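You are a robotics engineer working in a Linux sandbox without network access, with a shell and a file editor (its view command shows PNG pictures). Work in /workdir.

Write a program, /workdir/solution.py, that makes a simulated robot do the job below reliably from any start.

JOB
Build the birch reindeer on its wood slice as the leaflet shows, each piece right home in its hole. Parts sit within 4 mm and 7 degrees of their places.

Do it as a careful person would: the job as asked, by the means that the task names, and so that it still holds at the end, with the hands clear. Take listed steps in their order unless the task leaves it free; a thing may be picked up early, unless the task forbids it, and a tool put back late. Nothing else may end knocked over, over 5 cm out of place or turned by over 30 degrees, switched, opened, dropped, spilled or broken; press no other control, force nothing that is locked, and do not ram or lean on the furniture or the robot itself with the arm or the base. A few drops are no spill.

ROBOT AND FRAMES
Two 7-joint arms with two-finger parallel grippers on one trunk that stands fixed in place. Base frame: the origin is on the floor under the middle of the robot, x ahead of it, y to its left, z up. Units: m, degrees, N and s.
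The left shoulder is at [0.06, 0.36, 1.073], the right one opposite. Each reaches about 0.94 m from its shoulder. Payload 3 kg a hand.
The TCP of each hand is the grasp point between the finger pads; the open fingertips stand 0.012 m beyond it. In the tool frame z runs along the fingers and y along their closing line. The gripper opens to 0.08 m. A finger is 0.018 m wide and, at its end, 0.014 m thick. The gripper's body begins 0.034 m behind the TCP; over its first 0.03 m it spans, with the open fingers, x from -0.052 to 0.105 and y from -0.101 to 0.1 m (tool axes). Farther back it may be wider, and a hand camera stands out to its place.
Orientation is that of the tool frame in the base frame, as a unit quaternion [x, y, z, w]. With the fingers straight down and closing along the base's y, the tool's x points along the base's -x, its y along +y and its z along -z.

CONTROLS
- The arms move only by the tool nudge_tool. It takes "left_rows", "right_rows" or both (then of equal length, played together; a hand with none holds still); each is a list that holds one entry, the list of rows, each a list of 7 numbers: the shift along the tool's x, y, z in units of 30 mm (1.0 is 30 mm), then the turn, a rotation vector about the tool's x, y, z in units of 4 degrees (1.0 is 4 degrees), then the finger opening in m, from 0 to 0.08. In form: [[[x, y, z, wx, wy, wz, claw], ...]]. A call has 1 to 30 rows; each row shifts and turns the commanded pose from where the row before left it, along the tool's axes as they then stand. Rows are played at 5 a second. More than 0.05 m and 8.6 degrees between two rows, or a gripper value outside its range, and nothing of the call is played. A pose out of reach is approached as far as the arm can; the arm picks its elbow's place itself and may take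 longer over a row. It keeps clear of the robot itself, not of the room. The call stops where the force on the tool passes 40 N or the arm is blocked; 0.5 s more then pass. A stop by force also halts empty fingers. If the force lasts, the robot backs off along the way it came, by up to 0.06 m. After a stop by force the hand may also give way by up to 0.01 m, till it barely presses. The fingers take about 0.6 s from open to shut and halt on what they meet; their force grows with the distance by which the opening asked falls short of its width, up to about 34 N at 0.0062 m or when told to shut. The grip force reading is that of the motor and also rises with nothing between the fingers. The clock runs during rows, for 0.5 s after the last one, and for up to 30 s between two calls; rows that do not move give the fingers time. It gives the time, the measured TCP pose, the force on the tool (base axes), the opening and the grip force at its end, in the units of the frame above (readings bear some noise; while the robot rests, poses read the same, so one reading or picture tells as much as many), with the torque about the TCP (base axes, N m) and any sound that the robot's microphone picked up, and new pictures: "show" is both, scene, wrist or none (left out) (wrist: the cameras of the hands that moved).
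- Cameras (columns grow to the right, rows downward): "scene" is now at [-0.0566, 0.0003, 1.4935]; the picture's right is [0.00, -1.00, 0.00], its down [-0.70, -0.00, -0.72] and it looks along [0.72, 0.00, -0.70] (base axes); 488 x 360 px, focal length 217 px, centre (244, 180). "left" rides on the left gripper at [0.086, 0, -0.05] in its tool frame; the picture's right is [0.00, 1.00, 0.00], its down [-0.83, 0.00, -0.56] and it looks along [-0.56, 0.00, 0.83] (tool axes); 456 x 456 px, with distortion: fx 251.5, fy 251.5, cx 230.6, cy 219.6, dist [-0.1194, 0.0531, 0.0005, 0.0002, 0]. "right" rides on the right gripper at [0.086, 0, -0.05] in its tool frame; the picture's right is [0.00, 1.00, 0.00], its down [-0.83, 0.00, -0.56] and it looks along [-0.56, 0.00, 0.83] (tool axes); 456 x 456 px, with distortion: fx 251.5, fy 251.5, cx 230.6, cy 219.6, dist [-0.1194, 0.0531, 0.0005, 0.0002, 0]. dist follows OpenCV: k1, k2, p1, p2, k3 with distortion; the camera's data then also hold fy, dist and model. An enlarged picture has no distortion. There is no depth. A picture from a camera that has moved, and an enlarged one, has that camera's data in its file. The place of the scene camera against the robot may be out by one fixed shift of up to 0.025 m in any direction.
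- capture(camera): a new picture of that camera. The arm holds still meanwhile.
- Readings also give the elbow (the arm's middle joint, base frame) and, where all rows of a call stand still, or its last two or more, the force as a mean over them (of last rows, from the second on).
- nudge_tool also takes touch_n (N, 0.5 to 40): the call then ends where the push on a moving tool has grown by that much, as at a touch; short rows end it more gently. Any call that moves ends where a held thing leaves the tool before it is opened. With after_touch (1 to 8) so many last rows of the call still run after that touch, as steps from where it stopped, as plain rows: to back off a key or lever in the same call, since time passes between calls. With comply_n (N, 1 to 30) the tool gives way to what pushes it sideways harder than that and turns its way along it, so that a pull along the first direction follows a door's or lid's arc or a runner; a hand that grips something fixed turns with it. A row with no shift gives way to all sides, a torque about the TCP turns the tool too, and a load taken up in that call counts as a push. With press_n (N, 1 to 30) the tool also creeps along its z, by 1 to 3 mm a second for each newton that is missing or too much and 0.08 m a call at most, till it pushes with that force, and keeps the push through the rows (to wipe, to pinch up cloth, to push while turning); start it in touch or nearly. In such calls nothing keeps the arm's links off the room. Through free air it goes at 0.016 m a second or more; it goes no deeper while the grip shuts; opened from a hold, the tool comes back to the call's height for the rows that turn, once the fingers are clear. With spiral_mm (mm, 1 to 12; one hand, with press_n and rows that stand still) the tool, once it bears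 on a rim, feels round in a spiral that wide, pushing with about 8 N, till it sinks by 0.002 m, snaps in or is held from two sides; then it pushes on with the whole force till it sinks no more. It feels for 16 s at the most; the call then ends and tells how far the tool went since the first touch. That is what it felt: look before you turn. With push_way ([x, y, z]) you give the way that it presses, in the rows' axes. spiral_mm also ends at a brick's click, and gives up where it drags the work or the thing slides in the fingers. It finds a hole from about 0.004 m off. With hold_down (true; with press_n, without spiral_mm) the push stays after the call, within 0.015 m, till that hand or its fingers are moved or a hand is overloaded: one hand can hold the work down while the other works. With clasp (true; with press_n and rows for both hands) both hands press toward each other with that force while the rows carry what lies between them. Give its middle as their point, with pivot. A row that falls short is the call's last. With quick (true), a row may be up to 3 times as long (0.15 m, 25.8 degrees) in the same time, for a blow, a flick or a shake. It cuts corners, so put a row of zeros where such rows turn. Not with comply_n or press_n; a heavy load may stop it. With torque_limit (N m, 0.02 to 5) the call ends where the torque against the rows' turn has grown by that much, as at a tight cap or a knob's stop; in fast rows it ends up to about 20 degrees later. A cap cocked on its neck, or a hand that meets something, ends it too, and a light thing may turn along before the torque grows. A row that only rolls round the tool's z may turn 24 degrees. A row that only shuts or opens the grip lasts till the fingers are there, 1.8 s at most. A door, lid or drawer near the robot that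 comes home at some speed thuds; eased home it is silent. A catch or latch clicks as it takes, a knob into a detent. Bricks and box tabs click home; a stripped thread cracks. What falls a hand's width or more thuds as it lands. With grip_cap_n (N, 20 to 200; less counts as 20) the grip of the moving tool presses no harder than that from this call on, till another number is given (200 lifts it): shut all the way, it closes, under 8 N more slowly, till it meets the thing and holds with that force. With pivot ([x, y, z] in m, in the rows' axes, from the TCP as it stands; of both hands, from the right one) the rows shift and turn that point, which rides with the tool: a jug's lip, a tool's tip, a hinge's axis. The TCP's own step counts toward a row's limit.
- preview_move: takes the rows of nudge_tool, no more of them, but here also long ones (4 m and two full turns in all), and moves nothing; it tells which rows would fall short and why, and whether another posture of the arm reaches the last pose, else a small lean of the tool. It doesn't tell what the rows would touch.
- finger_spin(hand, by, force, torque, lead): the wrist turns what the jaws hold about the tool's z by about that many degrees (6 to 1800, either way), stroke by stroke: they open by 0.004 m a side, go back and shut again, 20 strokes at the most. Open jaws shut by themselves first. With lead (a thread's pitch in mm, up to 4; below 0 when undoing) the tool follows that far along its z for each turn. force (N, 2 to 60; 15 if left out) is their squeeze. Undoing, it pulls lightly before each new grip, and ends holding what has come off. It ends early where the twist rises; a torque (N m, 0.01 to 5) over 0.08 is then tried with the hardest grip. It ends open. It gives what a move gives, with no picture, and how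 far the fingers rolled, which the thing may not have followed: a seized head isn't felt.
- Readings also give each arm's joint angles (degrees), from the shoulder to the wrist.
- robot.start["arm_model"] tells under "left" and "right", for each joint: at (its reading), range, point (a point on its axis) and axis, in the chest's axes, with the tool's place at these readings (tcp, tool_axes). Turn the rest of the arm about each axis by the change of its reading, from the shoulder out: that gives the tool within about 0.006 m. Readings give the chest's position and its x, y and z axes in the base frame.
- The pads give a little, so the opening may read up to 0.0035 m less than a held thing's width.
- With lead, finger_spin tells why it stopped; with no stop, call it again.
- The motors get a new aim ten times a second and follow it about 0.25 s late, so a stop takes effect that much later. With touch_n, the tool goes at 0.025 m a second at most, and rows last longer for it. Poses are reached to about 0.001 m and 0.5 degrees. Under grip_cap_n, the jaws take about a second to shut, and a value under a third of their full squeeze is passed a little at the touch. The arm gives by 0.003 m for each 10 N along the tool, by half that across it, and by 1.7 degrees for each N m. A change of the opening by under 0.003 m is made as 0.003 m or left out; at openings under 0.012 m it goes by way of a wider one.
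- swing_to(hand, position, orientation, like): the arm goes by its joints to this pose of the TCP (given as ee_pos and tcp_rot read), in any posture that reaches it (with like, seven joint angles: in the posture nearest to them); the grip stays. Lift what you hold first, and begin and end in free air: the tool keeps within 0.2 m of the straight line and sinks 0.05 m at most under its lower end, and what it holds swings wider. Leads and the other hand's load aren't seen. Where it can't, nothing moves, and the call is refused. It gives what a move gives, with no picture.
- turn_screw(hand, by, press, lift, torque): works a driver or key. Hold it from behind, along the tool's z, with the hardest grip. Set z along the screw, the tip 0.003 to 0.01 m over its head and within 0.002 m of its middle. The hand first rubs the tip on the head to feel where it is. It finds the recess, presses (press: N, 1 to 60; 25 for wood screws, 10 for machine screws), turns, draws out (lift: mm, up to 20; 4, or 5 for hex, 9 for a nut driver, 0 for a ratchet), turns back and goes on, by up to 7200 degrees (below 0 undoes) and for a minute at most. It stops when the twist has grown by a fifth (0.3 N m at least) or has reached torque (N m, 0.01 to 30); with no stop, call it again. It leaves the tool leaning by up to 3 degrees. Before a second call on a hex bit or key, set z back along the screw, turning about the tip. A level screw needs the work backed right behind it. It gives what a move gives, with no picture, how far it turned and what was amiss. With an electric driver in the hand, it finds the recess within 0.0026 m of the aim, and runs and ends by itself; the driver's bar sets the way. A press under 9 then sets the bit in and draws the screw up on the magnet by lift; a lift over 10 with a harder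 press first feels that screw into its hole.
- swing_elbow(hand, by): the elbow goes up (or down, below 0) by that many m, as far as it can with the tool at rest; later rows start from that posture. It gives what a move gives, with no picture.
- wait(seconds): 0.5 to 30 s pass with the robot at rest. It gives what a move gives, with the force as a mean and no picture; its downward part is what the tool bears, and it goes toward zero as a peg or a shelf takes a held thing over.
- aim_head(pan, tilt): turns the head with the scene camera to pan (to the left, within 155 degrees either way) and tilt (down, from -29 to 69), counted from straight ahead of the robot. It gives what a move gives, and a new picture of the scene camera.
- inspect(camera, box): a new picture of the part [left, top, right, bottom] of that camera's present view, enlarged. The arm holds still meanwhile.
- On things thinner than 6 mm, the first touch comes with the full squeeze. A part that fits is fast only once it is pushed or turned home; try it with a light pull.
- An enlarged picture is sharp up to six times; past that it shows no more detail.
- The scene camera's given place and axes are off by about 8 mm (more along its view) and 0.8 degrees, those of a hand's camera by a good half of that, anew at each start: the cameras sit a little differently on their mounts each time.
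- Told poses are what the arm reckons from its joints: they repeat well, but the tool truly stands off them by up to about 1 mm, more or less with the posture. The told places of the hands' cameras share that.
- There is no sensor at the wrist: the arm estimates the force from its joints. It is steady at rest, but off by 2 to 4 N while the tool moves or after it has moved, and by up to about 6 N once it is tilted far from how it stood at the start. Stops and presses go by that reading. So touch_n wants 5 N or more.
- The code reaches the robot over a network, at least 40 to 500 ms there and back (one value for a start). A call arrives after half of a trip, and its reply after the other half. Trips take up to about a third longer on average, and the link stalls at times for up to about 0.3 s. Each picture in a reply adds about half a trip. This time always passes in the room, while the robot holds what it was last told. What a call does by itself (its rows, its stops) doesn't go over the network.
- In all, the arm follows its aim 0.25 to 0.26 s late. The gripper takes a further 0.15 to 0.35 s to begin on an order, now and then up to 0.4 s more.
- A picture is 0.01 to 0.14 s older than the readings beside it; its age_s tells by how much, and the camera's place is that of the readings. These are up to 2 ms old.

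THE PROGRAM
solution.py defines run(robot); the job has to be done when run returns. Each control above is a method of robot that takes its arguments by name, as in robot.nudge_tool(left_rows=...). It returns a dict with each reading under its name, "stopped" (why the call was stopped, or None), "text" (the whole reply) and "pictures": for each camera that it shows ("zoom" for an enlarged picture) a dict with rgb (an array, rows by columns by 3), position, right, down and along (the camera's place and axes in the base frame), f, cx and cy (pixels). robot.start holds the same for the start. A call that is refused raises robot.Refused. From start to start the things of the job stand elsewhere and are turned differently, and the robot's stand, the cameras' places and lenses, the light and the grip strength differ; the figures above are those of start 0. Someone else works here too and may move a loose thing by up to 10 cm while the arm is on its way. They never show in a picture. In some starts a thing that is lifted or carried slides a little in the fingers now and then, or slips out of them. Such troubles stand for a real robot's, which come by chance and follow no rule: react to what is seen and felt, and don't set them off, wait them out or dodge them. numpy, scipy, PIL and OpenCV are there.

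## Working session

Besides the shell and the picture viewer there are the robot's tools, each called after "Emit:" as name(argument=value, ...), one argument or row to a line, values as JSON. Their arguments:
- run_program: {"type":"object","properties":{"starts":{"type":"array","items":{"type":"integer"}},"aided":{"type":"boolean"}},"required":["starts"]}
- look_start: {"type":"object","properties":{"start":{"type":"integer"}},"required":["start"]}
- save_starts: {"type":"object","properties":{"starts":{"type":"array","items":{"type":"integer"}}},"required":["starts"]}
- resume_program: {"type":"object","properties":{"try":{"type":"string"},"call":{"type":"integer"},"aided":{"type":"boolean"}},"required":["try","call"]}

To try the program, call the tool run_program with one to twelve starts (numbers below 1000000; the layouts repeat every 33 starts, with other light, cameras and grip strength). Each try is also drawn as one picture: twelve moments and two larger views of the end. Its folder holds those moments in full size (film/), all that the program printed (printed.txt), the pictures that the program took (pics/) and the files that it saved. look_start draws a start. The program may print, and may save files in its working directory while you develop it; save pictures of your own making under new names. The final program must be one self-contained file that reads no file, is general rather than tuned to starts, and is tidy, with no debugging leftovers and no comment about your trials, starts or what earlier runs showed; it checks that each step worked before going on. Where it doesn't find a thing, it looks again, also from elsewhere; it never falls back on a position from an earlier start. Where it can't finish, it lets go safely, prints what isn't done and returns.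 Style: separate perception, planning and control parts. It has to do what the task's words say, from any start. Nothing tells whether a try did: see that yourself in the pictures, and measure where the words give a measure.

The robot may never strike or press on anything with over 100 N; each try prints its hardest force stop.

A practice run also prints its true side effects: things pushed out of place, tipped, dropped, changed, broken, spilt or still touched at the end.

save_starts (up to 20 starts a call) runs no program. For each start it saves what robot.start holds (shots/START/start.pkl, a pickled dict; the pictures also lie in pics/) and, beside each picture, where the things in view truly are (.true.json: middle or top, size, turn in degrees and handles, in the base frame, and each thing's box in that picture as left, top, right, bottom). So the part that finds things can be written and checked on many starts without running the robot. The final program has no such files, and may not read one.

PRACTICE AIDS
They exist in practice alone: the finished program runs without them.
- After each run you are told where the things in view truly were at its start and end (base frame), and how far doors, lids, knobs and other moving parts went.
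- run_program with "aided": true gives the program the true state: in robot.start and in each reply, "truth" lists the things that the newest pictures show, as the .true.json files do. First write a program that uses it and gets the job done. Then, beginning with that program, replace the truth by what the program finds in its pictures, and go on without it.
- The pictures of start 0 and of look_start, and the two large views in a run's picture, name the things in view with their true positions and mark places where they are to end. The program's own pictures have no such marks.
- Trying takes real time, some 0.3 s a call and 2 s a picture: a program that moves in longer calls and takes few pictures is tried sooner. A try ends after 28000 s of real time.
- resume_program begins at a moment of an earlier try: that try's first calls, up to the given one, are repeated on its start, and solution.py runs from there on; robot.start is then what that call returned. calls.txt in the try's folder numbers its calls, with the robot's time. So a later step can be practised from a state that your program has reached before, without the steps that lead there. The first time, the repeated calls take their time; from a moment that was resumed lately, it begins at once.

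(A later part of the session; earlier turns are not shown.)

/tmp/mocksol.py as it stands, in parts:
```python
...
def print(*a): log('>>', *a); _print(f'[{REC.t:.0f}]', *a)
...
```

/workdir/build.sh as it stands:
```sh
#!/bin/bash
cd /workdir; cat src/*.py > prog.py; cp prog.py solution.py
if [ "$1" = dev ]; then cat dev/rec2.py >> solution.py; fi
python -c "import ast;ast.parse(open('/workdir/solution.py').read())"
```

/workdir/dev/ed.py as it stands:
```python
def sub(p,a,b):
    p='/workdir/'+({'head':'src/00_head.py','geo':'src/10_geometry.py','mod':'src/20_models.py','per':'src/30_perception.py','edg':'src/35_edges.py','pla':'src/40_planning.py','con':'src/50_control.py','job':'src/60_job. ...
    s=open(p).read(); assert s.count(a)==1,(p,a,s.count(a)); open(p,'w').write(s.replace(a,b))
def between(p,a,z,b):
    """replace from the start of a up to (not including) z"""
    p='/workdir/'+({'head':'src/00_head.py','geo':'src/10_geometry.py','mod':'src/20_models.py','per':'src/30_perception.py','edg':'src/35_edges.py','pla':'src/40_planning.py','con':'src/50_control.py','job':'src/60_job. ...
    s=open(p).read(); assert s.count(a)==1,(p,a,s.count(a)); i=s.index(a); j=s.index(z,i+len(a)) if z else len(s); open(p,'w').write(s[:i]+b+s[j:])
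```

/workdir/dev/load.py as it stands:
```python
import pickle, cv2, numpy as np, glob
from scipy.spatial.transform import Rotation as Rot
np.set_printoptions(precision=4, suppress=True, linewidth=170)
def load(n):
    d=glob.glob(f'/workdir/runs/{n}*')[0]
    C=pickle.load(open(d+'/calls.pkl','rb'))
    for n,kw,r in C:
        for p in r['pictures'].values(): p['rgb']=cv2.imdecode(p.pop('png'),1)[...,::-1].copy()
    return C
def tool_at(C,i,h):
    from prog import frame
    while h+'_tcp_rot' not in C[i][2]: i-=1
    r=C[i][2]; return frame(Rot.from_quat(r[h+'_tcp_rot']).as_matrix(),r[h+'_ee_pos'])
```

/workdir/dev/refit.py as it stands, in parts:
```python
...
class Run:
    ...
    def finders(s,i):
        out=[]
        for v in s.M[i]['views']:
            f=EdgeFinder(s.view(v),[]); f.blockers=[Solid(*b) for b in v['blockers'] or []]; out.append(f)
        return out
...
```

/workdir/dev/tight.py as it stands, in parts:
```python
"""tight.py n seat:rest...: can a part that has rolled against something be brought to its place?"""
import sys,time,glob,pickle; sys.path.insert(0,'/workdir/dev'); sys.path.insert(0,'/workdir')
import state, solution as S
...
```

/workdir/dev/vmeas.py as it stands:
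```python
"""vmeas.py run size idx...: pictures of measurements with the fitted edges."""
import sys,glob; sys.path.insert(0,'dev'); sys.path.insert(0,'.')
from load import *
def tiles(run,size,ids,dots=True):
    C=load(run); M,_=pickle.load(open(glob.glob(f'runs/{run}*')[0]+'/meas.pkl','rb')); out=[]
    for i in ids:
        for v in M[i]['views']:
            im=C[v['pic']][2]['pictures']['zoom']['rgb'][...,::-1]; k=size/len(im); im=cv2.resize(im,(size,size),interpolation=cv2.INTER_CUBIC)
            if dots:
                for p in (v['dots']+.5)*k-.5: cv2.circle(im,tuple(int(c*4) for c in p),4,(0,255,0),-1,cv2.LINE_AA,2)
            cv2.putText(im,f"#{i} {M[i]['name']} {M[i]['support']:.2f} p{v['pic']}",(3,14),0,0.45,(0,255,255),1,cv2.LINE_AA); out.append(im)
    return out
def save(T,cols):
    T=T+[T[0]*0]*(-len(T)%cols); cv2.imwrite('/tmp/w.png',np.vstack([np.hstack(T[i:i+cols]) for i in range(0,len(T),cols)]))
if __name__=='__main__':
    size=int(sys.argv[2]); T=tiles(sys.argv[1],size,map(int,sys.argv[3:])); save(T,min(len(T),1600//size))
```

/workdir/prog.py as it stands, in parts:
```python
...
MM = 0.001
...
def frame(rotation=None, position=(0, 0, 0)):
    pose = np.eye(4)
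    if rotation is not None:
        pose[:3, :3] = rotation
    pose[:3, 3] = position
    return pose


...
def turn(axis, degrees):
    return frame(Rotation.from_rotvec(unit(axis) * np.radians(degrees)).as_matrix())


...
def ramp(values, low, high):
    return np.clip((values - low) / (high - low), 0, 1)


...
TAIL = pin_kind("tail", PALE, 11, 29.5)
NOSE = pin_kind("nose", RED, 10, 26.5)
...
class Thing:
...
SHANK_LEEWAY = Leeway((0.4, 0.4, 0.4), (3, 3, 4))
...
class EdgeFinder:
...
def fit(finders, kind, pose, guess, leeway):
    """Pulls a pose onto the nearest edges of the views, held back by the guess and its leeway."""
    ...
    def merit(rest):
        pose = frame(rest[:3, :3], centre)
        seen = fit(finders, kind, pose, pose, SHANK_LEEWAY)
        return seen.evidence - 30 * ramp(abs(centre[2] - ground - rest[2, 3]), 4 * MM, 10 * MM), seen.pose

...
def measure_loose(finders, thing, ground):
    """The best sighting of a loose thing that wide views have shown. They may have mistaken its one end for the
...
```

Emit:
resume_program(
  try="042_start204",
  call=1004,
)

```text
start 204: the program ran to its end; ended at 2470 s after 269 calls; force stops 0; side effects: none; picture: runs/043_start204/film.png
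truly, at the start (base frame, m): small birch slice middle [0.733, -0.031, 0.752], turned -89.0 degrees; thin birch leg middle [0.648, 0.323, 0.788], turned -79.0 degrees; thin birch leg middle [0.707, 0.334, 0.788], turned -79.0 degrees; thin birch leg middle [0.658, 0.269, 0.788], turned -79.0 degrees; thin birch leg middle [0.717, 0.28, 0.788], turned -79.0 degrees; reindeer body middle [0.631, -0.248, 0.761], turned -91.0 degrees; thick birch neck middle [0.695, 0.158, 0.77], turned 117.0 degrees; red collar ring middle [0.889, 0.266, 0.747], turned -4.0 degrees; reindeer head middle [0.839, 0.142, 0.757], turned 27.0 degrees; brown antler middle [0.764, -0.295, 0.781], turned -11.0 degrees; brown antler middle [0.772, -0.251, 0.781], turned -11.0 degrees; red nose middle [0.873, -0.139, 0.758], turned 12.0 degrees; white pompom tail middle [0.621, -0.082, 0.76], turned -13.0 degrees; tall red candle middle [0.67, 0.84, 0.801], turned -90.0 degrees; silver ball pick middle [0.695, 0.762, 0.773], turned -90.0 degrees; antler block middle [0.76, -0.221, 0.75], turned -11.0 degrees
truly, at the end (base frame, m): small birch slice middle [0.732, -0.031, 0.752], turned -89.0 degrees; thin birch leg middle [0.723, 0.008, 0.793], turned -104.0 degrees; thin birch leg middle [0.747, -0.076, 0.793], turned -134.0 degrees; thin birch leg middle [0.725, -0.076, 0.793], turned 47.0 degrees; thin birch leg middle [0.745, 0.008, 0.793], turned -74.0 degrees; reindeer body middle [0.738, -0.037, 0.845], turned -88.0 degrees; thick birch neck middle [0.738, 0.008, 0.879], turned -7.0 degrees; red collar ring middle [0.738, 0.008, 0.873], turned 23.0 degrees; reindeer head middle [0.74, 0.025, 0.91], turned -89.0 degrees; brown antler middle [0.717, 0.017, 0.949], turned -179.0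 degrees; brown antler middle [0.768, 0.018, 0.946], turned 1.0 degrees; red nose middle [0.739, 0.062, 0.902], turned -40.0 degrees; white pompom tail middle [0.74, -0.091, 0.869], turned 17.0 degrees; boxwood pick middle [0.668, 0.41, 0.773], turned -90.0 degrees; brass candle cup middle [0.647, 0.485, 0.756], turned -90.0 degrees; brass candle cup middle [0.647, 0.555, 0.756], turned -90.0 degrees
[2051] Setback: the nose could not be taken up.
[2216] Setback: the nose is not where it was.
[2384] The nose is in.
[2470] The reindeer is built, and every piece was seen in its place.
real 439s cpu 127s calls 270 pics 60
```

```bash
cd /workdir; grep -n -i -E "fetch|setback|loose|take|put_down|plan_|trouble" runs/043_start204/log.txt | cut -c1-190 | head -70
```

```text
2:   0.0 plan_rescue nose left 19.7 tilt 0 grip [ 5.83  0.87 -2.65] R (2.4s)
3:   0.0 plan_fetch nose left 19.7 tilt 0 grip [ 5.83  0.87 -2.65] R (8.1s)
6:1962.9 plan_rescue nose left 19.9 tilt 0 grip [4.32 4.7  1.98] R (2.4s)
7:1962.9 plan_fetch nose left 19.9 tilt 0 grip [4.32 4.7  1.98] R (7.2s)
11:1978.6 plan_rescue nose left 19.7 tilt 0 grip [ 3.38 -1.79  4.87] R (2.4s)
12:1978.6 plan_fetch nose left 19.7 tilt 0 grip [ 3.38 -1.79  4.87] R (8.3s)
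16:1997.2 plan_rescue nose left 20.3 tilt 0 grip [ 5.45  6.22 -1.47] R (2.4s)
17:1997.2 plan_fetch nose left 20.3 tilt 0 grip [ 5.45  6.22 -1.47] R (7.9s)
21:2015.3 plan_rescue nose left 20.1 tilt 0 grip [ 5.57 -6.38 -1.83] R (2.4s)
22:2015.3 plan_fetch nose left 20.1 tilt 0 grip [ 5.57 -6.38 -1.83] R (8.3s)
26:2032.7 plan_rescue nose left 20.2 tilt 0 grip [4.86 5.57 0.34] R (2.4s)
27:2032.7 plan_fetch nose left 20.2 tilt 0 grip [4.86 5.57 0.34] R (7.9s)
31:2050.6 >> Setback: the nose could not be taken up.
32:2050.6 -- S1 call 44 take_stock
34:2111.8 plan_review [array([-0.25, -0.04,  0.25]), array([ 0.16, -0.16,  0.29])] (2.8s)
60:2130.0 plan_rescue nose left 32.5 tilt 0 grip [ 6.1  -0.13 -3.45] R (2.4s)
61:2130.0 plan_fetch nose left 32.5 tilt 0 grip [ 6.1  -0.13 -3.45] R (8.0s)
66:2173.5 take width 18.2 
67:2175.3 -- S3 call 106 put_down
80:2202.8 plan_fetch nose left 4.1 tilt 30 grip [-4.17  0.    7.65]  
84:2216.1 >> Setback: the nose is not where it was.
85:2216.1 -- S4 call 129 take_stock
87:2283.7 plan_review [array([-0.17,  0.2 ,  0.25]), array([0.16, 0.18, 0.29])] (2.6s)
113:2300.3 plan_fetch nose left 4.0 tilt 0 grip [-3.58  0.    4.17]  
116:2319.8 plan_fetch nose left 4.2 tilt 31 grip [-4.17  0.    7.65]  
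120:2340.1 take width 18.2 
122:2342.0 plan_peek [ 0.85 13.88 -1.58] tilt 55 
144:2392.9 plan_review [array([-0.12,  0.25,  0.23]), array([-0.19, -0.1 ,  0.3 ])] (2.6s)
172:2435.1 take width 38.5 
173:2443.3 plan_review [array([-0.17,  0.21,  0.25]), array([0.16, 0.18, 0.29])] (2.2s)
```

```bash
cd /workdir; sed -n '1,31p;60,84p;113,121p' runs/043_start204/log.txt | cut -c1-230; grep -n "def measure_loose" -A42 src/35_edges.py
```

```text
   0.0 -- S0 call 0 add nose
   0.0 plan_rescue nose left 19.7 tilt 0 grip [ 5.83  0.87 -2.65] R (2.4s)
   0.0 plan_fetch nose left 19.7 tilt 0 grip [ 5.83  0.87 -2.65] R (8.1s)
1962.9 measure #0 nose FALLEN x2 sup 0.67 n60 d [-0.3  1.1  0.7] [ 0. -0.  0.] 
1962.9 measure #1 nose STANDING x2 sup 0.71 n62 d [-0.  -0.2  0.4] [-0.  -0.  -0.3] 
1962.9 plan_rescue nose left 19.9 tilt 0 grip [4.32 4.7  1.98] R (2.4s)
1962.9 plan_fetch nose left 19.9 tilt 0 grip [4.32 4.7  1.98] R (7.2s)
1978.6 measure #2 nose FALLEN x2 sup 0.55 n57 d [-0.1  1.2  0.9] [ 0. -0.  0.] 
1978.6 measure #3 nose STANDING x2 sup 0.49 n58 d [-0.1 -0.6  0.4] [ 0. -0.  0.] 
1978.6 measure #4 nose FALLEN x2 sup 0.60 n58 d [0.  0.2 0.2] [ 0. -0.  0.] 
1978.6 plan_rescue nose left 19.7 tilt 0 grip [ 3.38 -1.79  4.87] R (2.4s)
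1978.6 plan_fetch nose left 19.7 tilt 0 grip [ 3.38 -1.79  4.87] R (8.3s)
1997.2 measure #5 nose FALLEN x2 sup 0.59 n59 d [-0.1 -0.8 -0.6] [ 0. -0. -0.] 
1997.2 measure #6 nose STANDING x2 sup 0.59 n60 d [ 0.  -0.3  0.6] [ 0.  -0.  -0.3] 
1997.2 measure #7 nose FALLEN x2 sup 0.58 n63 d [ 0.  -0.1 -0.1] [-0.2  1.2  1.8] 
1997.2 plan_rescue nose left 20.3 tilt 0 grip [ 5.45  6.22 -1.47] R (2.4s)
1997.2 plan_fetch nose left 20.3 tilt 0 grip [ 5.45  6.22 -1.47] R (7.9s)
2015.3 measure #8 nose FALLEN x2 sup 0.57 n59 d [0.3 0.3 0.4] [ 0. -0.  0.] 
2015.3 measure #9 nose STANDING x2 sup 0.54 n59 d [ 0.1 -0.3  0.5] [-0.  -0.  -0.1] 
2015.3 measure #10 nose FALLEN x2 sup 0.58 n59 d [-0.  0.  0.] [-0. -0. -0.] 
2015.3 plan_rescue nose left 20.1 tilt 0 grip [ 5.57 -6.38 -1.83] R (2.4s)
2015.3 plan_fetch nose left 20.1 tilt 0 grip [ 5.57 -6.38 -1.83] R (8.3s)
2032.7 measure #11 nose FALLEN x2 sup 0.57 n60 d [-0.3 -0.6 -0.4] [ 0. -0.  0.] 
2032.7 measure #12 nose STANDING x2 sup 0.62 n61 d [-0.  -0.   0.1] [ 0.  -0.  -0.3] 
2032.7 measure #13 nose FALLEN x2 sup 0.61 n61 d [0. 0. 0.] [-0.  0.  0.] 
2032.7 plan_rescue nose left 20.2 tilt 0 grip [4.86 5.57 0.34] R (2.4s)
2032.7 plan_fetch nose left 20.2 tilt 0 grip [4.86 5.57 0.34] R (7.9s)
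2050.6 measure #14 nose FALLEN x2 sup 0.59 n58 d [0.  1.1 1.1] [ 0. -0.  0.] 
2050.6 measure #15 nose STANDING x2 sup 0.57 n58 d [-0.1 -0.5  0.6] [ 0. -0.  0.] 
2050.6 measure #16 nose FALLEN x2 sup 0.61 n58 d [0.  0.  0.1] [ 0. -0.  0.] 
2050.6 >> Setback: the nose could not be taken up.
2130.0 plan_rescue nose left 32.5 tilt 0 grip [ 6.1  -0.13 -3.45] R (2.4s)
2130.0 plan_fetch nose left 32.5 tilt 0 grip [ 6.1  -0.13 -3.45] R (8.0s)
2163.4 measure #30 nose FALLEN x2 sup 0.55 n55 d [-0.2  0.9  0.8] [ 0. -0.  0.] 
2163.4 measure #31 nose STANDING x2 sup 0.46 n105 d [-0.  -0.2  0.7] [-0.  0.  0.] 
2163.4 measure #32 nose FALLEN x2 sup 0.57 n101 d [0.1 0.2 0. ] [-0.2  0.1  0. ] 
2172.2 home_in miss [-0.03 -0.46  0.13] 0.33 
2173.5 take width 18.2 
2175.3 -- S3 call 106 put_down
2187.1 side_views eye-tip [array([-230., -254.,  104.])] 
2187.1 measure #33 nose ROLLED x2 sup 0.38 n81 d [ 2.2 -0.4 -2.3] [ 1.2 -1.1  2.5] 
2187.1 measure #34 nose SLID x2 sup 0.28 n91 d [ 0.2 -0.4 -0.3] [ 0.  -1.5 -0.3] 
2187.1 measure #35 nose SLID x2 sup 0.30 n85 d [-1.4 -1.   0.8] [-0.1 -2.  -0.4] 
2187.1 measure #36 nose SLID x2 sup 0.33 n87 d [ 2.8 -0.4 -2.8] [ 0.2 -1.8  0.1] 
2187.1 measure #37 nose SLID x2 sup 0.28 n86 d [-1.9 -0.9  2.2] [-0.1 -0.  -0. ] 
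2187.1 measure #38 nose SLID x2 sup 0.36 n88 d [ 3.  -0.8 -2.3] [-0.8  8.2  1.3] 
2187.1 measure #39 nose SLID x2 sup 0.29 n94 d [-0.4  0.1  0.6] [0.3 1.9 0.3] 
2187.1 measure #40 nose SLID x2 sup 0.46 n93 d [ 3.9 -1.  -2.2] [ 0.1  5.4 -2. ] 
2187.1 measure #41 nose SLID x2 sup 0.33 n82 d [  2.3  -0.5 -11.3] [0.5 1.2 1.4] 
2187.1 measure #42 nose SLID x2 sup 0.38 n90 d [  1.5  -0.3 -18.4] [ 0.4 -6.6 -0.9] 
2198.6    !! 119 ["stopped in row 10 (left hand): the force on the tool changed by as much as was asked; the commanded pose now lies on the row's line, as far along as the tool got"]
2202.8 plan_fetch nose left 4.1 tilt 30 grip [-4.17  0.    7.65]  
2216.1 measure #43 nose FALLEN x2 sup 0.00 n96 d [-0.2 -1.2  0.2] [-0. -0. -0.] 
2216.1 measure #44 nose STANDING x2 sup 0.40 n166 d [ -3.4 -16.6   1.3] [-0.7  0.2 -6.1] 
2216.1 measure #45 nose FALLEN x2 sup 0.00 n170 d [-0.1  0.  -0.4] [-0.3 -0.1  0.6] 
2216.1 >> Setback: the nose is not where it was.
2300.3 plan_fetch nose left 4.0 tilt 0 grip [-3.58  0.    4.17]  
2319.8 measure #59 nose FALLEN x2 sup 0.73 n96 d [ 1.1 -0.2 -0.2] [ 0. -0. -0.] 
2319.8 measure #60 nose STANDING x2 sup 0.76 n160 d [-0.  -0.  -0.1] [-0.6  0.2 -0.1] 
2319.8 plan_fetch nose left 4.2 tilt 31 grip [-4.17  0.    7.65]  
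2330.5 measure #61 nose FALLEN x2 sup 0.68 n96 d [-0.5  0.2  0.1] [0. 0. 0.] 
2330.5 measure #62 nose STANDING x2 sup 0.73 n170 d [-0.1 -0.2  0.6] [-0.6  0.2  0.4] 
2338.8 home_in miss [ 0.47  0.47 -0.28] 0.35 
2340.1 take width 18.2 
2342.0 -- S6 call 198 put_in nose
266:def measure_loose(finders, thing, ground):
267-    """The best sighting of a loose thing that wide views have shown. They may have mistaken its one end for the
268-    other, they do not show how far a log has rolled, and of a pin they show no more than the ball."""
269-    kind, middle = thing.kind, 17 if thing.kind is ANTLER else 0
270-    guesses = [pin_pose(finders, kind, thing.pose, ground) if kind in PINS else thing.pose]
271-    guesses += [] if kind.spins else [thing.pose @ at_mm(middle) @ turn(Z, 180) @ at_mm(-middle)]
272-    resting = [pose for guess in guesses if (pose := kind.at_rest(guess, ground)) is not None]
273-    sightings = [measure(finders, kind, pose, STANDING_LEEWAY) for pose in resting]
274-    if max([s.support for s in sightings], default=0) < 0.65:
275-        for guess in guesses:
276-            seen = measure(finders, kind, guess, FALLEN_LEEWAY)
277-            sightings.append(replace(seen, support=seen.support - 0.06 * bool(resting)))
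278-            if kind in LOGS and abs(guess[2, 0]) < 0.3:
279-                level = shift(*guess[:2, 3], ground + kind.solids[0].radius) @ turn(Z, heading(guess[:3, 0]))
280-                sightings += [measure(finders, kind, level @ turn(X, roll), ROLLING_LEEWAY.about(level))
281-                              for roll in range(60, 301, 30)]
282-    return max(sightings, key=lambda s: s.support)
283-
284-
285-def measure_held(finders, thing, tool, leeway):
286-    """The best sighting of a thing in a tool's fingers. It takes a view from the side to tell that it has sunk or
287-    swung there, and only its ends tell that a peg has slid along itself."""
288-    kind, seen = thing.kind, measure(finders, thing.kind, thing.pose, leeway)
289-    if seen.support < (0.6 if len(finders) > 1 else 0.35):
290-        sinking = unit(tool[2, 1] * tool[:3, 1] - Z)
291-        guesses = [tool @ turn(Y, angle) @ inverse(tool) @ thing.pose for angle in (0, 15, -15, 30, -30, 45, -45)]
292-        guesses += [moved(thing.pose, depth * MM * sinking) for depth in (9, 18)]
293-        slid = max((measure(finders, kind, pose, SLID_LEEWAY.about(tool)) for pose in guesses), key=lambda s: s.evidence)
294-        seen = slid if slid.support > seen.support + 0.08 and slid.evidence > seen.evidence else seen
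295-    if kind in PEGS:
296-        guesses = [seen.pose @ at_mm(z=along) for along in range(-30, 31, 3)]
297-        slid = max((fit(finders, kind, pose, pose, leeway) for pose in guesses), key=lambda s: s.evidence)
298-        seen = slid if slid.evidence > seen.evidence + 8 else seen
299-    return seen
300-
301-
302-def uncertainty(finders, thing, leeway, point):
303-    """How far off a point of a thing would be at the most, if it were measured in these views."""
304-    knowledge = np.diag(leeway.sigma ** -2)
305-    for finder in finders:
306-        edge = finder.visible_edge(thing.kind, thing.pose)
307-        slopes = finder.slopes(edge, point, leeway.axes) / edge_noise(finder.in_picture(edge)[1])[:, None]
308-        knowledge += slopes.T @ slopes / 16
```

```bash
cd /workdir; grep -n "def pin_pose" -A26 src/35_edges.py; python dev/vmeas.py 043_start204 330 1 4 7 32 40 44 >/dev/null 2>&1; ls -la /tmp/w.png
```

```text
252:def pin_pose(finders, kind, guess, ground):
253-    """Finds a pin's ball near a guess, and then the way that its shank points, which has to suit the ball's height."""
254-    head = kind.solids[:1]
255-    centre = measure(finders, Kind(kind.name, kind.colour, head, [], rounded=head, spins=True), guess, FALLEN_LEEWAY).pose[:3, 3]
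256-
257-    def merit(rest):
258-        pose = frame(rest[:3, :3], centre)
259-        seen = fit(finders, kind, pose, pose, SHANK_LEEWAY)
260-        return seen.evidence - 30 * ramp(abs(centre[2] - ground - rest[2, 3]), 4 * MM, 10 * MM), seen.pose
261-
262-    rests = kind.rests[:2] + [turn(Z, angle) @ kind.rests[2] for angle in range(0, 360, 6)]
263-    return max(map(merit, rests), key=lambda m: m[0])[1]
264-
265-
266-def measure_loose(finders, thing, ground):
267-    """The best sighting of a loose thing that wide views have shown. They may have mistaken its one end for the
268-    other, they do not show how far a log has rolled, and of a pin they show no more than the ball."""
269-    kind, middle = thing.kind, 17 if thing.kind is ANTLER else 0
270-    guesses = [pin_pose(finders, kind, thing.pose, ground) if kind in PINS else thing.pose]
271-    guesses += [] if kind.spins else [thing.pose @ at_mm(middle) @ turn(Z, 180) @ at_mm(-middle)]
272-    resting = [pose for guess in guesses if (pose := kind.at_rest(guess, ground)) is not None]
273-    sightings = [measure(finders, kind, pose, STANDING_LEEWAY) for pose in resting]
274-    if max([s.support for s in sightings], default=0) < 0.65:
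275-        for guess in guesses:
276-            seen = measure(finders, kind, guess, FALLEN_LEEWAY)
277-            sightings.append(replace(seen, support=seen.support - 0.06 * bool(resting)))
278-            if kind in LOGS and abs(guess[2, 0]) < 0.3:
-rw-r--r-- 1 agent agent 1834193 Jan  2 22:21 /tmp/w.png
```

View /tmp/w.png

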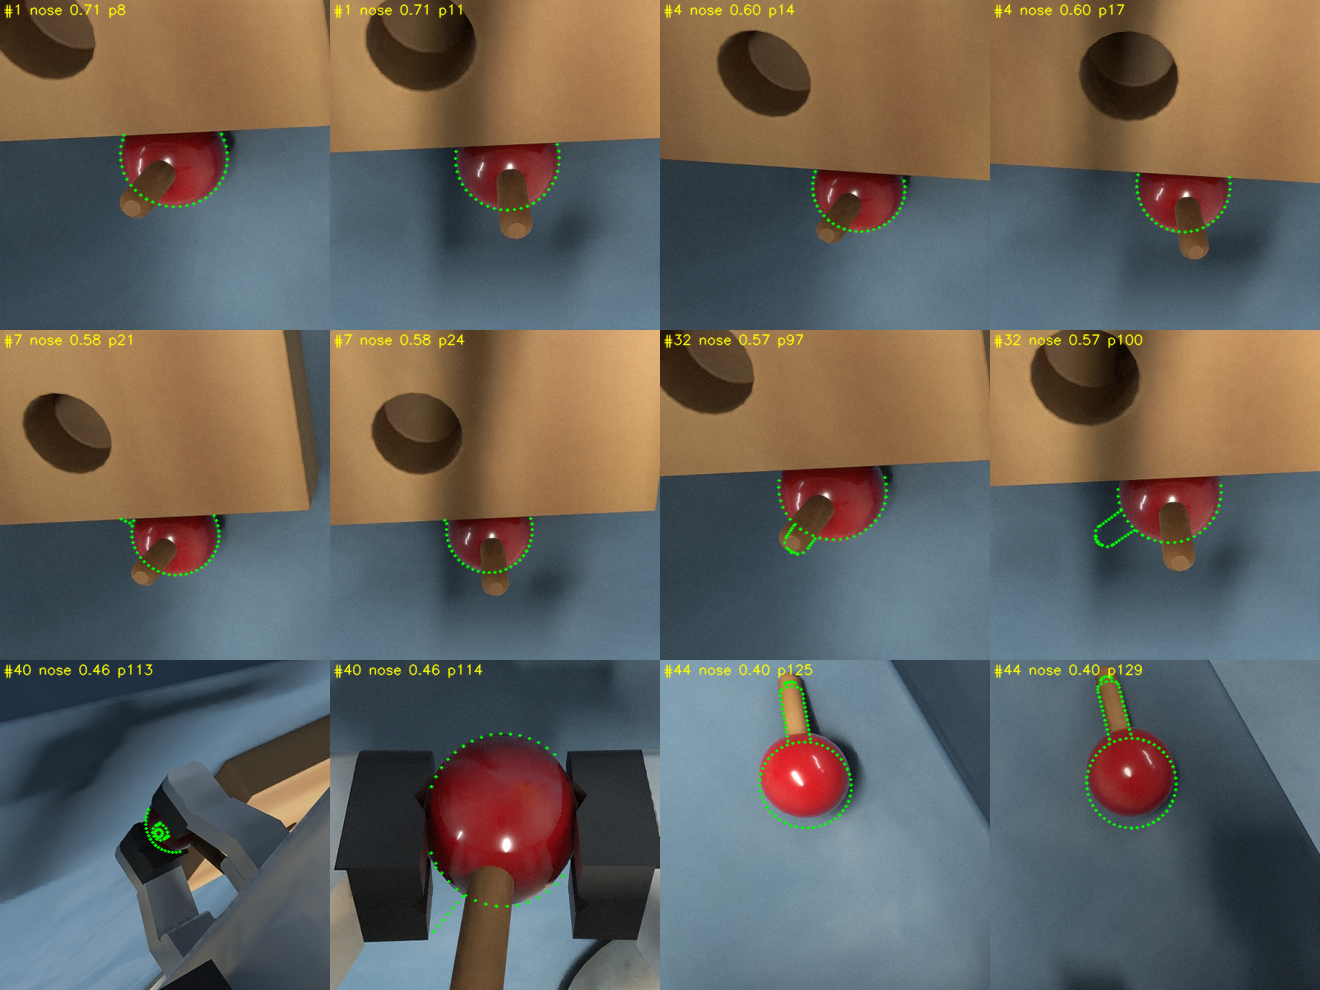

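```bash
cd /workdir; cat dev/refit.py | head -40; grep -n "SHANK_LEEWAY =" -B12 -A6 src/35_edges.py | cut -c1-160
```

```text
import sys,glob; sys.path.insert(0,'dev'); sys.path.insert(0,'.')
from load import *
from prog import *
np.set_printoptions(precision=2,suppress=True,linewidth=200)
class Run:
    def __init__(s,run):
        s.C=load(run); s.M,s.W=pickle.load(open(glob.glob(f'runs/{run}*')[0]+'/meas.pkl','rb'))
    def view(s,v,hands=True):
        n,kw,r=s.C[v['pic']]; p=r['pictures']['zoom']; sol=[]
        for h in ('left','right'):
            i=v['pic']
            while h+'_width' not in s.C[i][2]: i-=1
            sol+=[b.at(tool_at(s.C,i,h)) for b in finger_solids(s.C[i][2][h+'_width'])+PALM]
        return View(p['rgb'].astype('f4'),p['f'],np.array([p['cx'],p['cy']])-.5,v['tool'],v['mount'],sol if hands else [])
    def views(s,i): return [s.view(v) for v in s.M[i]['views']]
    def finders(s,i):
        out=[]
        for v in s.M[i]['views']:
            f=EdgeFinder(s.view(v),[]); f.blockers=[Solid(*b) for b in v['blockers'] or []]; out.append(f)
        return out
def rel(a,b): d=difference(a,b); return np.r_[d[:3]*1e3,np.degrees(d[3:])]
16-    def about(self, pose):
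17-        return Leeway(self.shifts, self.turns, pose[:3, :3])
18-
19-    def strayed(self, guess, pose):
20-        turned = Rotation.from_matrix(pose[:3, :3] @ guess[:3, :3].T).as_rotvec()
21-        return np.r_[(pose[:3, 3] - guess[:3, 3]) @ self.axes, turned @ self.axes]
22-
23-
24-UNTUNED_LEEWAY = Leeway((6, 6, 5), (0.8, 0.8, 4))
25-STANDING_LEEWAY = Leeway((5, 5, 0.7), (0.8, 0.8, 6))
26-FALLEN_LEEWAY = Leeway((5, 5, 2.5), (7, 7, 8))
27-ROLLING_LEEWAY = Leeway((4, 4, 0.7), (10, 0.8, 6))              # of a log on its round back, with x along it
28:SHANK_LEEWAY = Leeway((0.4, 0.4, 0.4), (3, 3, 4))
29-GUIDE_LEEWAY = Leeway((3, 3, 0.4), (0.25, 0.25, 3))
30-WOBBLE_LEEWAY = Leeway((2.5, 2.5, 1.5), (3, 2, 4))              # of the head on its neck, in its own axes
31-LOAD_LEEWAY = Leeway((3, 0.4, 3), (0.8, 5, 1.2))                # in the tool's axes
32-ROLLED_LEEWAY = Leeway((3, 0.4, 3), (3, 5, 3))                  # of a pin or a log that was taken up fallen over
33-SLID_LEEWAY = Leeway((6, 0.4, 6), (2.5, 7, 2.5))
34-PASSING_LEEWAY = Leeway((0.8, 1.2, 0.8), (0.6, 0.7, 0.8))
```

```bash
cd /workdir; export OMP_NUM_THREADS=1; cat > /tmp/e.py <<'EOF'
import sys; sys.path.insert(0,'/workdir/dev')
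from ed import *
sub('edg','''    rests = kind.rests[:2] + [turn(Z, angle) @ kind.rests[2] for angle in range(0, 360, 6)]
    return max(map(merit, rests), key=lambda m: m[0])[1]
''','''    rests = kind.rests[:2] + [turn(Z, angle) @ kind.rests[2] for angle in range(0, 360, 6)]
    leaning = [kind.rests[1] @ turn(Z, angle) @ turn(Y, lean)
               for lean in range(8, 49, 8) for angle in np.linspace(0, 360, lean * 3 // 4, endpoint=False)]
    best, pose = max(map(merit, rests), key=lambda m: m[0])
    rival, other = max(map(merit, leaning), key=lambda m: m[0])
    return other if rival > best + 8 else pose
''')
EOF
python /tmp/e.py; ./build.sh dev; cat > /tmp/t.py <<'EOF'
import sys,time; sys.path.insert(0,'/workdir/dev')
from refit import *
import prog
for run in sys.argv[1:]:
    R=Run(run); last=None
    for i,m in enumerate(R.M):
        if m['kind'] in('nose','tail') and m['leeway']=='FALLEN' and [v['pic'] for v in m['views']]!=last:
            last=[v['pic'] for v in m['views']]; F=R.finders(i); kind=NOSE if m['kind']=='nose' else TAIL; t0=time.time()
            s=measure_loose(F,Thing(kind,m['guess']),0.74); print(run,i,kind.name,(s.pose[:3,3]*1e3).round(1),s.pose[:3,2],round(s.support,2),s.samples,f'{time.time()-t0:.1f}s',flush=True)
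EOF
python - <<'EOF'
import pickle
M,W=pickle.load(open('/workdir/runs/043_start204/meas.pkl','rb')); print({k:(v if k!='views' else '') for k,v in M[0].items() if k not in('pose',)}.keys(), M[0].get('leeway'), M[0].get('kind'))
EOF
```

```text
dict_keys(['t', 'name', 'lw', 'guess', 'support', 'axes', 'kind', 'views']) None None
```

```bash
cd /workdir; export OMP_NUM_THREADS=1; sed -i "s/m\['kind'\]/m['name']/g; s/m\['leeway'\]/m['lw']/" /tmp/t.py; python - <<'EOF'
import pickle
M,W=pickle.load(open('/workdir/runs/043_start204/meas.pkl','rb')); print(M[0]['lw'], M[0]['name'])
EOF
python /tmp/t.py 043_start204 041_start206 041_start198 041_start199 041_start200 041_start201 041_start203 040_start1{51,54} 2>&1 | tail -50
```

```text
FALLEN nose
043_start204 14 nose [715.  194.  750.6] [-0.02 -0.17 -0.99] 0.53 182 3.2s
043_start204 30 nose [715.1 193.5 750.2] [-0.03 -0.18 -0.98] 0.57 182 3.1s
043_start204 43 nose [614.9  82.  746.6] [0.23 0.93 0.28] 0.3 168 2.8s
043_start204 59 nose [615.   79.6 749.2] [0.26 0.92 0.3 ] 0.75 160 2.8s
043_start204 61 nose [614.4  79.4 749.9] [0.25 0.92 0.31] 0.7 170 3.0s
041_start206 57 tail [ 796.4 -162.3  770.8] [0.   0.01 1.  ] 0.85 139 3.0s
041_start206 68 tail [ 796.9 -161.9  770.5] [0.   0.01 1.  ] 0.87 139 2.9s
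041_start206 134 nose [690.4  93.8 766.7] [ 0.01 -0.01  1.  ] 0.72 152 2.9s
041_start198 59 tail [ 769.8 -218.   770.5] [-0. -0.  1.] 0.88 97 3.1s
041_start198 103 nose [577.   -2.1 767.2] [0. 0. 1.] 0.5 96 3.1s
041_start199 58 tail [ 564.  -196.4  770.8] [-0.   -0.01  1.  ] 0.85 141 3.0s
041_start199 102 nose [ 834.7 -173.   766.9] [0.01 0.   1.  ] 0.27 160 3.0s
041_start199 118 nose [ 750.9 -131.9  750.7] [ 0.86 -0.42  0.3 ] 0.79 165 3.0s
041_start199 120 nose [ 751.2 -131.7  750.8] [ 0.85 -0.43  0.3 ] 0.79 167 2.9s
041_start199 132 nose [567.  -11.4 750.8] [0.39 0.87 0.3 ] 0.72 163 3.0s
041_start199 134 nose [567.2 -11.3 750. ] [0.39 0.87 0.31] 0.72 160 3.0s
041_start200 71 tail [749.5 188.8 771.1] [-0. -0.  1.] 0.82 168 2.9s
041_start200 124 nose [ 644.6 -165.8  767.2] [0.01 0.01 1.  ] 0.71 136 2.9s
041_start201 55 tail [ 579.4 -219.5  770. ] [ 0.01 -0.01  1.  ] 0.7 155 2.9s
041_start201 127 nose [831.5 -37.8 766.4] [-0.  0.  1.] 0.74 96 3.0s
041_start203 55 tail [633.9  62.5 770.6] [ 0.02 -0.01  1.  ] 0.86 153 3.0s
041_start203 99 nose [ 866.7 -158.8  765.8] [0. 0. 1.] 0.66 96 3.1s
040_start151 55 tail [742.6 190.4 770.5] [-0.   -0.01  1.  ] 0.67 164 3.0s
040_start151 113 nose [593.9  29.3 766.7] [ 0.01 -0.01  1.  ] 0.68 107 3.2s
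040_start154 71 tail [ 789.4 -139.2  771. ] [0.   0.01 1.  ] 0.76 166 3.0s
040_start154 121 nose [ 845.1 -149.5  766.3] [0. 0. 1.] 0.57 96 3.1s
040_start154 123 nose [ 844.8 -150.2  767.6] [0.01 0.   1.  ] 0.74 154 2.9s
040_start154 125 nose [ 845.  -149.7  766.6] [-0. -0.  1.] 0.46 96 3.1s
040_start154 127 nose [ 844.9 -150.2  767.7] [0.02 0.   1.  ] 0.75 154 2.9s
040_start154 129 nose [ 845.2 -149.7  766.2] [0. 0. 1.] 0.6 96 3.1s
040_start154 131 nose [ 844.8 -149.8  767.5] [0.02 0.   1.  ] 0.77 152 3.1s
040_start154 146 nose [ 845.2 -149.5  766.7] [-0. -0.  1.] 0.51 96 3.7s
040_start154 148 nose [ 844.8 -149.8  767.5] [ 0.02 -0.    1.  ] 0.78 154 3.6s
040_start154 150 nose [ 844.9 -149.6  766.1] [0. 0. 1.] 0.6 96 4.0s
040_start154 152 nose [ 844.8 -150.1  767.6] [0.02 0.   1.  ] 0.75 154 3.4s
040_start154 154 nose [ 845.1 -149.6  766.4] [0. 0. 1.] 0.58 96 3.5s
040_start154 156 nose [ 844.9 -149.8  767.2] [0.02 0.   1.  ] 0.69 154 3.0s
040_start154 171 nose [ 845.2 -149.4  766.3] [0. 0. 1.] 0.56 96 3.2s
040_start154 173 nose [ 844.1 -150.4  767.8] [0.02 0.   1.  ] 0.67 153 3.1s
040_start154 175 nose [ 845.3 -149.5  766.7] [-0.  0.  1.] 0.48 96 3.1s
040_start154 177 nose [ 845.1 -149.9  767.1] [ 0.02 -0.    1.  ] 0.79 154 3.1s
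040_start154 179 nose [ 845.  -149.4  766.7] [-0. -0.  1.] 0.47 96 3.2s
040_start154 181 nose [ 845.  -149.8  767.2] [0.02 0.   1.  ] 0.76 154 3.1s
040_start154 197 nose [ 844.9 -149.5  766.8] [-0. -0.  1.] 0.46 96 3.2s
040_start154 199 nose [ 844.8 -150.1  767.6] [ 0.02 -0.    1.  ] 0.66 146 3.0s
040_start154 201 nose [ 844.9 -149.6  766.5] [0. 0. 1.] 0.5 96 3.2s
040_start154 203 nose [ 844.3 -150.2  768. ] [0.02 0.   1.  ] 0.7 152 3.0s
040_start154 205 nose [ 845.1 -149.3  766.2] [0. 0. 1.] 0.58 96 3.2s
040_start154 207 nose [ 845.  -149.6  767.2] [0.02 0.   1.  ] 0.79 154 3.0s
040_start154 222 nose [ 844.6 -149.8  767.4] [0.01 0.01 1.  ] 0.74 158 3.0s
```

```bash
cd /workdir; export OMP_NUM_THREADS=1; cat > /tmp/e.py <<'EOF'
import sys; sys.path.insert(0,'/workdir/dev')
from ed import *
between('edg','    def merit(rest):','def measure_loose','''    def merit(rest, handicap=0):
        pose = frame(rest[:3, :3], centre)
        seen = fit(finders, kind, pose, pose, SHANK_LEEWAY)
        return seen.evidence - handicap - 30 * ramp(abs(centre[2] - ground - rest[2, 3]), 4 * MM, 10 * MM), seen.pose

    on_tip, on_ball, lying = kind.rests
    options = [merit(on_tip), merit(on_ball)] + [merit(turn(Z, angle) @ lying) for angle in range(0, 360, 6)]
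    if centre[2] - ground < on_ball[2, 3] + 8 * MM:
        options += [merit(on_ball @ turn(Z, angle) @ turn(Y, lean), 8)
                    for lean in range(8, 49, 8) for angle in np.linspace(0, 360, lean * 3 // 4, endpoint=False)]
    return max(options, key=lambda option: option[0])[1]


''')
EOF
python /tmp/e.py; python dev/state.py 042_start204 18
```

```text
resume at call 509 add nose
```

Emit:
resume_program(
  try="042_start204",
  call=1004,
)

```text
start 204: the program ran to its end; ended at 2243 s after 157 calls; force stops 0; side effects: none; picture: runs/044_start204/film.png
truly, at the start (base frame, m): small birch slice middle [0.733, -0.031, 0.752], turned -89.0 degrees; thin birch leg middle [0.648, 0.323, 0.788], turned -79.0 degrees; thin birch leg middle [0.707, 0.334, 0.788], turned -79.0 degrees; thin birch leg middle [0.658, 0.269, 0.788], turned -79.0 degrees; thin birch leg middle [0.717, 0.28, 0.788], turned -79.0 degrees; reindeer body middle [0.631, -0.248, 0.761], turned -91.0 degrees; thick birch neck middle [0.695, 0.158, 0.77], turned 117.0 degrees; red collar ring middle [0.889, 0.266, 0.747], turned -4.0 degrees; reindeer head middle [0.839, 0.142, 0.757], turned 27.0 degrees; brown antler middle [0.764, -0.295, 0.781], turned -11.0 degrees; brown antler middle [0.772, -0.251, 0.781], turned -11.0 degrees; red nose middle [0.873, -0.139, 0.758], turned 12.0 degrees; white pompom tail middle [0.621, -0.082, 0.76], turned -13.0 degrees; tall red candle middle [0.67, 0.84, 0.801], turned -90.0 degrees; silver ball pick middle [0.695, 0.762, 0.773], turned -90.0 degrees; antler block middle [0.76, -0.221, 0.75], turned -11.0 degrees
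truly, at the end (base frame, m): small birch slice middle [0.732, -0.031, 0.752], turned -89.0 degrees; thin birch leg middle [0.745, -0.073, 0.792], turned -134.0 degrees; thin birch leg middle [0.723, -0.073, 0.792], turned 55.0 degrees; thin birch leg middle [0.742, 0.011, 0.792], turned -64.0 degrees; reindeer body middle [0.733, -0.031, 0.844], turned -89.0 degrees; thick birch neck middle [0.731, 0.014, 0.878], turned -3.0 degrees; red collar ring middle [0.732, 0.013, 0.873], turned 23.0 degrees; reindeer head middle [0.731, 0.03, 0.91], turned -88.0 degrees; brown antler middle [0.705, 0.019, 0.947], turned -177.0 degrees; brown antler middle [0.757, 0.021, 0.948], turned 2.0 degrees; red nose middle [0.729, 0.068, 0.902], turned 15.0 degrees; white pompom tail middle [0.734, -0.085, 0.868], turned 18.0 degrees; boxwood pick middle [0.668, 0.41, 0.773], turned -90.0 degrees; brass candle cup middle [0.647, 0.485, 0.756], turned -90.0 degrees; brass candle cup middle [0.647, 0.555, 0.756], turned -90.0 degrees; brass candle cup middle [0.647, 0.625, 0.756], turned -90.0 degrees
[2205] The nose is in.
[2243] The reindeer is built, and every piece was seen in its place.
real 274s cpu 79s calls 158 pics 25
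```

```bash
cd /workdir; sed -n '122,200p' runs/043_start204/log.txt | cut -c1-170
```

```text
2342.0 plan_peek [ 0.85 13.88 -1.58] tilt 55 
2363.6 side_views eye-tip [array([-253.,  -46.,   74.]), array([ 51., -96., 248.])] 
2363.6 measure #63 head WOBBLE x1 sup 0.92 n182 d [-0.2  0.   0.4] [0.3 0.  0.4] 
2363.6 measure #64 head ? x1 sup 0.80 n89 d [-0.2  0.1 -0.3] [ 0.9 -0.1 -0.4] 
2363.6 measure #65 head ? x1 sup 0.94 n133 d [ 0.1 -1.4 -0.1] [ 0.2 -0.5 -0.1] 
2363.6 measure #66 nose ROLLED x3 sup 0.61 n205 d [ 0.3  0.3 -0.6] [-0.9 -0.2  0.8] 
2363.6 line_up arm err [-1.6  0.1 -0.2] tip [19.9   0.72 28.54] mouth [742.24  59.91 903.5 ] (2.3s)
2370.8 home_in miss [-0.07 -0.22  0.16] 0.20 
2372.6 glide at [-0.1 -6.8  0.9] lag [ 0.   0.2 -0. ] F [0.2, -2.4, 1.9] w 18.2 
2372.6 measure #67 head WOBBLE x2 sup 0.87 n276 d [-0.3 -0.1  0.3] [-0.3  0.1 -0.5] 
2372.6 measure #68 nose ROLLED x2 sup 0.65 n73 d [-2.2  0.3  1.1] [ 0.4  0.9 -0.4] 
2372.6 has_entered True [ 2.08  0.15 -3.98] 
2375.4 glide at [  0.1 -12.8   1.9] lag [0.5 0.2 0.3] F [-0.8, -2.3, 2.9] w 18.2 
2375.4 measure #69 head WOBBLE x2 sup 0.90 n277 d [-0.2 -0.3  0.3] [ 0.2 -0.1 -0.2] 
2375.4 measure #70 nose ROLLED x2 sup 0.72 n53 d [-0.1  0.1  0.1] [ 0.5  0.4 -0.4] 
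2375.4 has_entered True [ 2.   -0.15 -9.9 ] 
2378.5 glide at [ -0.5 -18.9   2. ] lag [ 0.3  0.1 -0.2] F [-0.6, -1.4, 2.5] w 18.2 
2379.4 slide_in True 
2383.6 measure #71 nose SEATED x2 sup 0.70 n71 d [ 1.2 -0.   0.2] [-0.  0.  0.] 
2383.6 check nose proud 0.2 twist 0.0 
2383.6 >> The nose is in.
2383.6 -- S7 call 228 approve
2392.9 plan_review [array([-0.12,  0.25,  0.23]), array([-0.19, -0.1 ,  0.3 ])] (2.6s)
2400.8 measure #72 slice GUIDE x1 sup 0.67 n308 d [ 0.6 -0.6  0.2] [-0.2  0.5  0.1] 
2408.2 measure #73 slice GUIDE x1 sup 0.45 n299 d [-0.5  0.3  0.4] [0.3 0.1 0.3] 
2408.2 measure #74 leg SEATED x2 sup 0.69 n83 d [2.4 1.3 0.7] [ 1.3 -1.6  0. ] 
2408.2 check leg proud 1.4 twist -0.0 
2408.2 measure #75 leg SEATED x2 sup 0.75 n40 d [ 0.6 -0.5 -0.1] [0.5 0.3 0. ] 
2408.2 check leg proud 1.3 twist -0.0 
2408.2 measure #76 leg SEATED x2 sup 0.63 n77 d [-2.2 -0.4 -0.1] [ 1.1 -0.4 -0. ] 
2408.2 check leg proud 0.5 twist -0.0 
2408.2 measure #77 leg SEATED x2 sup 0.59 n21 d [3.7 1.2 0.5] [ 0.4 -1.1 -0. ] 
2408.2 check leg proud 0.0 twist 0.0 
2408.2 measure #78 body SEATED x2 sup 0.90 n237 d [ 0.  -0.1 -0.1] [-0.5 -0.1  0.1] 
2408.2 check body proud 0.3 twist 0.2 
2408.2 measure #79 tail SEATED x2 sup 0.62 n96 d [-0.3  0.2 -0.4] [ 0. -0. -0.] 
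2408.2 check tail proud 0.4 twist -0.0 
2408.2 measure #80 collar SEATED x2 sup 0.71 n119 d [-0.3  0.4 -0.4] [0.8 0.2 0. ] 
2408.2 check collar proud -0.1 twist -0.0 
2408.2 measure #81 head WOBBLE x2 sup 0.68 n393 d [ 0.8  0.8 -1. ] [ 0.4  0.5 -0.5] 
2408.2 check head proud 0.7 twist -5.6 
2408.2 measure #82 antler SEATED x2 sup 0.60 n527 d [ 1.  -0.4 -0. ] [-0.1  0.7 -0.9] 
2408.2 check antler proud -0.1 twist 0.5 
2408.2 measure #83 antler SEATED x2 sup 0.55 n491 d [-0.8 -0.3 -0.2] [-0.9 -0.9 -0.3] 
2408.2 check antler proud -0.2 twist 0.1 
2408.2 measure #84 nose SEATED x2 sup 0.58 n58 d [-0.7  0.8 -0.4] [-0.  0.  0.] 
2408.2 check nose proud -0.2 twist 0.0 
2408.2 -- S8 call 240 correct head
2427.0 measure #85 head ARMS x1 sup 0.86 n152 d [-0.8 -0.4  0.3] [ 0.  -0.1  0.2] 
2433.3 home_in miss [ 0.57  0.01 -0.11] 0.31 
2435.1 take width 38.5 
2443.3 plan_review [array([-0.17,  0.21,  0.25]), array([0.16, 0.18, 0.29])] (2.2s)
2452.8 measure #86 slice GUIDE x1 sup 0.67 n338 d [-0.9  0.2 -0.4] [ 0.2 -0.4  0.9] 
2459.5 measure #87 slice GUIDE x1 sup 0.66 n281 d [0.9 0.1 0.1] [ 0.1  0.1 -0.3] 
2459.5 measure #88 leg SEATED x2 sup 0.80 n55 d [0.4 0.4 0. ] [ 0.2 -0.7  0. ] 
2459.5 check leg proud 1.5 twist -0.0 
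2459.5 measure #89 leg SEATED x2 sup 0.73 n63 d [-1.  -0.6 -0.5] [ 2.1 -3.   0. ] 
2459.5 check leg proud 0.9 twist -0.0 
2459.5 measure #90 leg SEATED x2 sup 0.74 n41 d [ 0.7 -0.4  0. ] [-0.3 -0.2  0. ] 
2459.5 check leg proud 0.5 twist -0.0 
2459.5 measure #91 leg SEATED x2 sup 0.80 n56 d [-0.3 -0.2 -0. ] [ 0.9 -0.9 -0. ] 
2459.5 check leg proud 2.1 twist -0.0 
2459.5 measure #92 body SEATED x2 sup 0.93 n226 d [ 0.  0. -0.] [-0.   0.  -0.1] 
2459.5 check body proud 0.3 twist 0.1 
2459.5 measure #93 tail SEATED x2 sup 0.69 n96 d [-0.1 -0.1  0.2] [-0. -0. -0.] 
2459.5 check tail proud 0.5 twist -0.0 
2459.5 measure #94 collar SEATED x2 sup 0.68 n112 d [ 0.8 -0.4  0.6] [ 0.8 -0.6 -0. ] 
2459.5 check collar proud 0.5 twist -0.0 
2459.5 measure #95 head WOBBLE x2 sup 0.60 n440 d [ 0.4 -0.9  0.1] [-0.9  0.9 -0.5] 
2459.5 check head proud 1.0 twist -0.3 
2459.5 measure #96 antler SEATED x2 sup 0.55 n506 d [-1.4  0.  -0.2] [ 0.3 -0.8  1. ] 
2459.5 check antler proud -0.2 twist 1.4 
2459.5 measure #97 antler SEATED x2 sup 0.50 n491 d [1.1 0.4 0.4] [0.6 0.6 0.4] 
2459.5 check antler proud 0.2 twist 0.5 
2459.5 measure #98 nose SEATED x2 sup 0.55 n94 d [ 0.4 -1.   0.4] [-0.  0.  0.] 
2459.5 check nose proud 0.2 twist 0.0 
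2470.3 >> The reindeer is built, and every piece was seen in its place.
```

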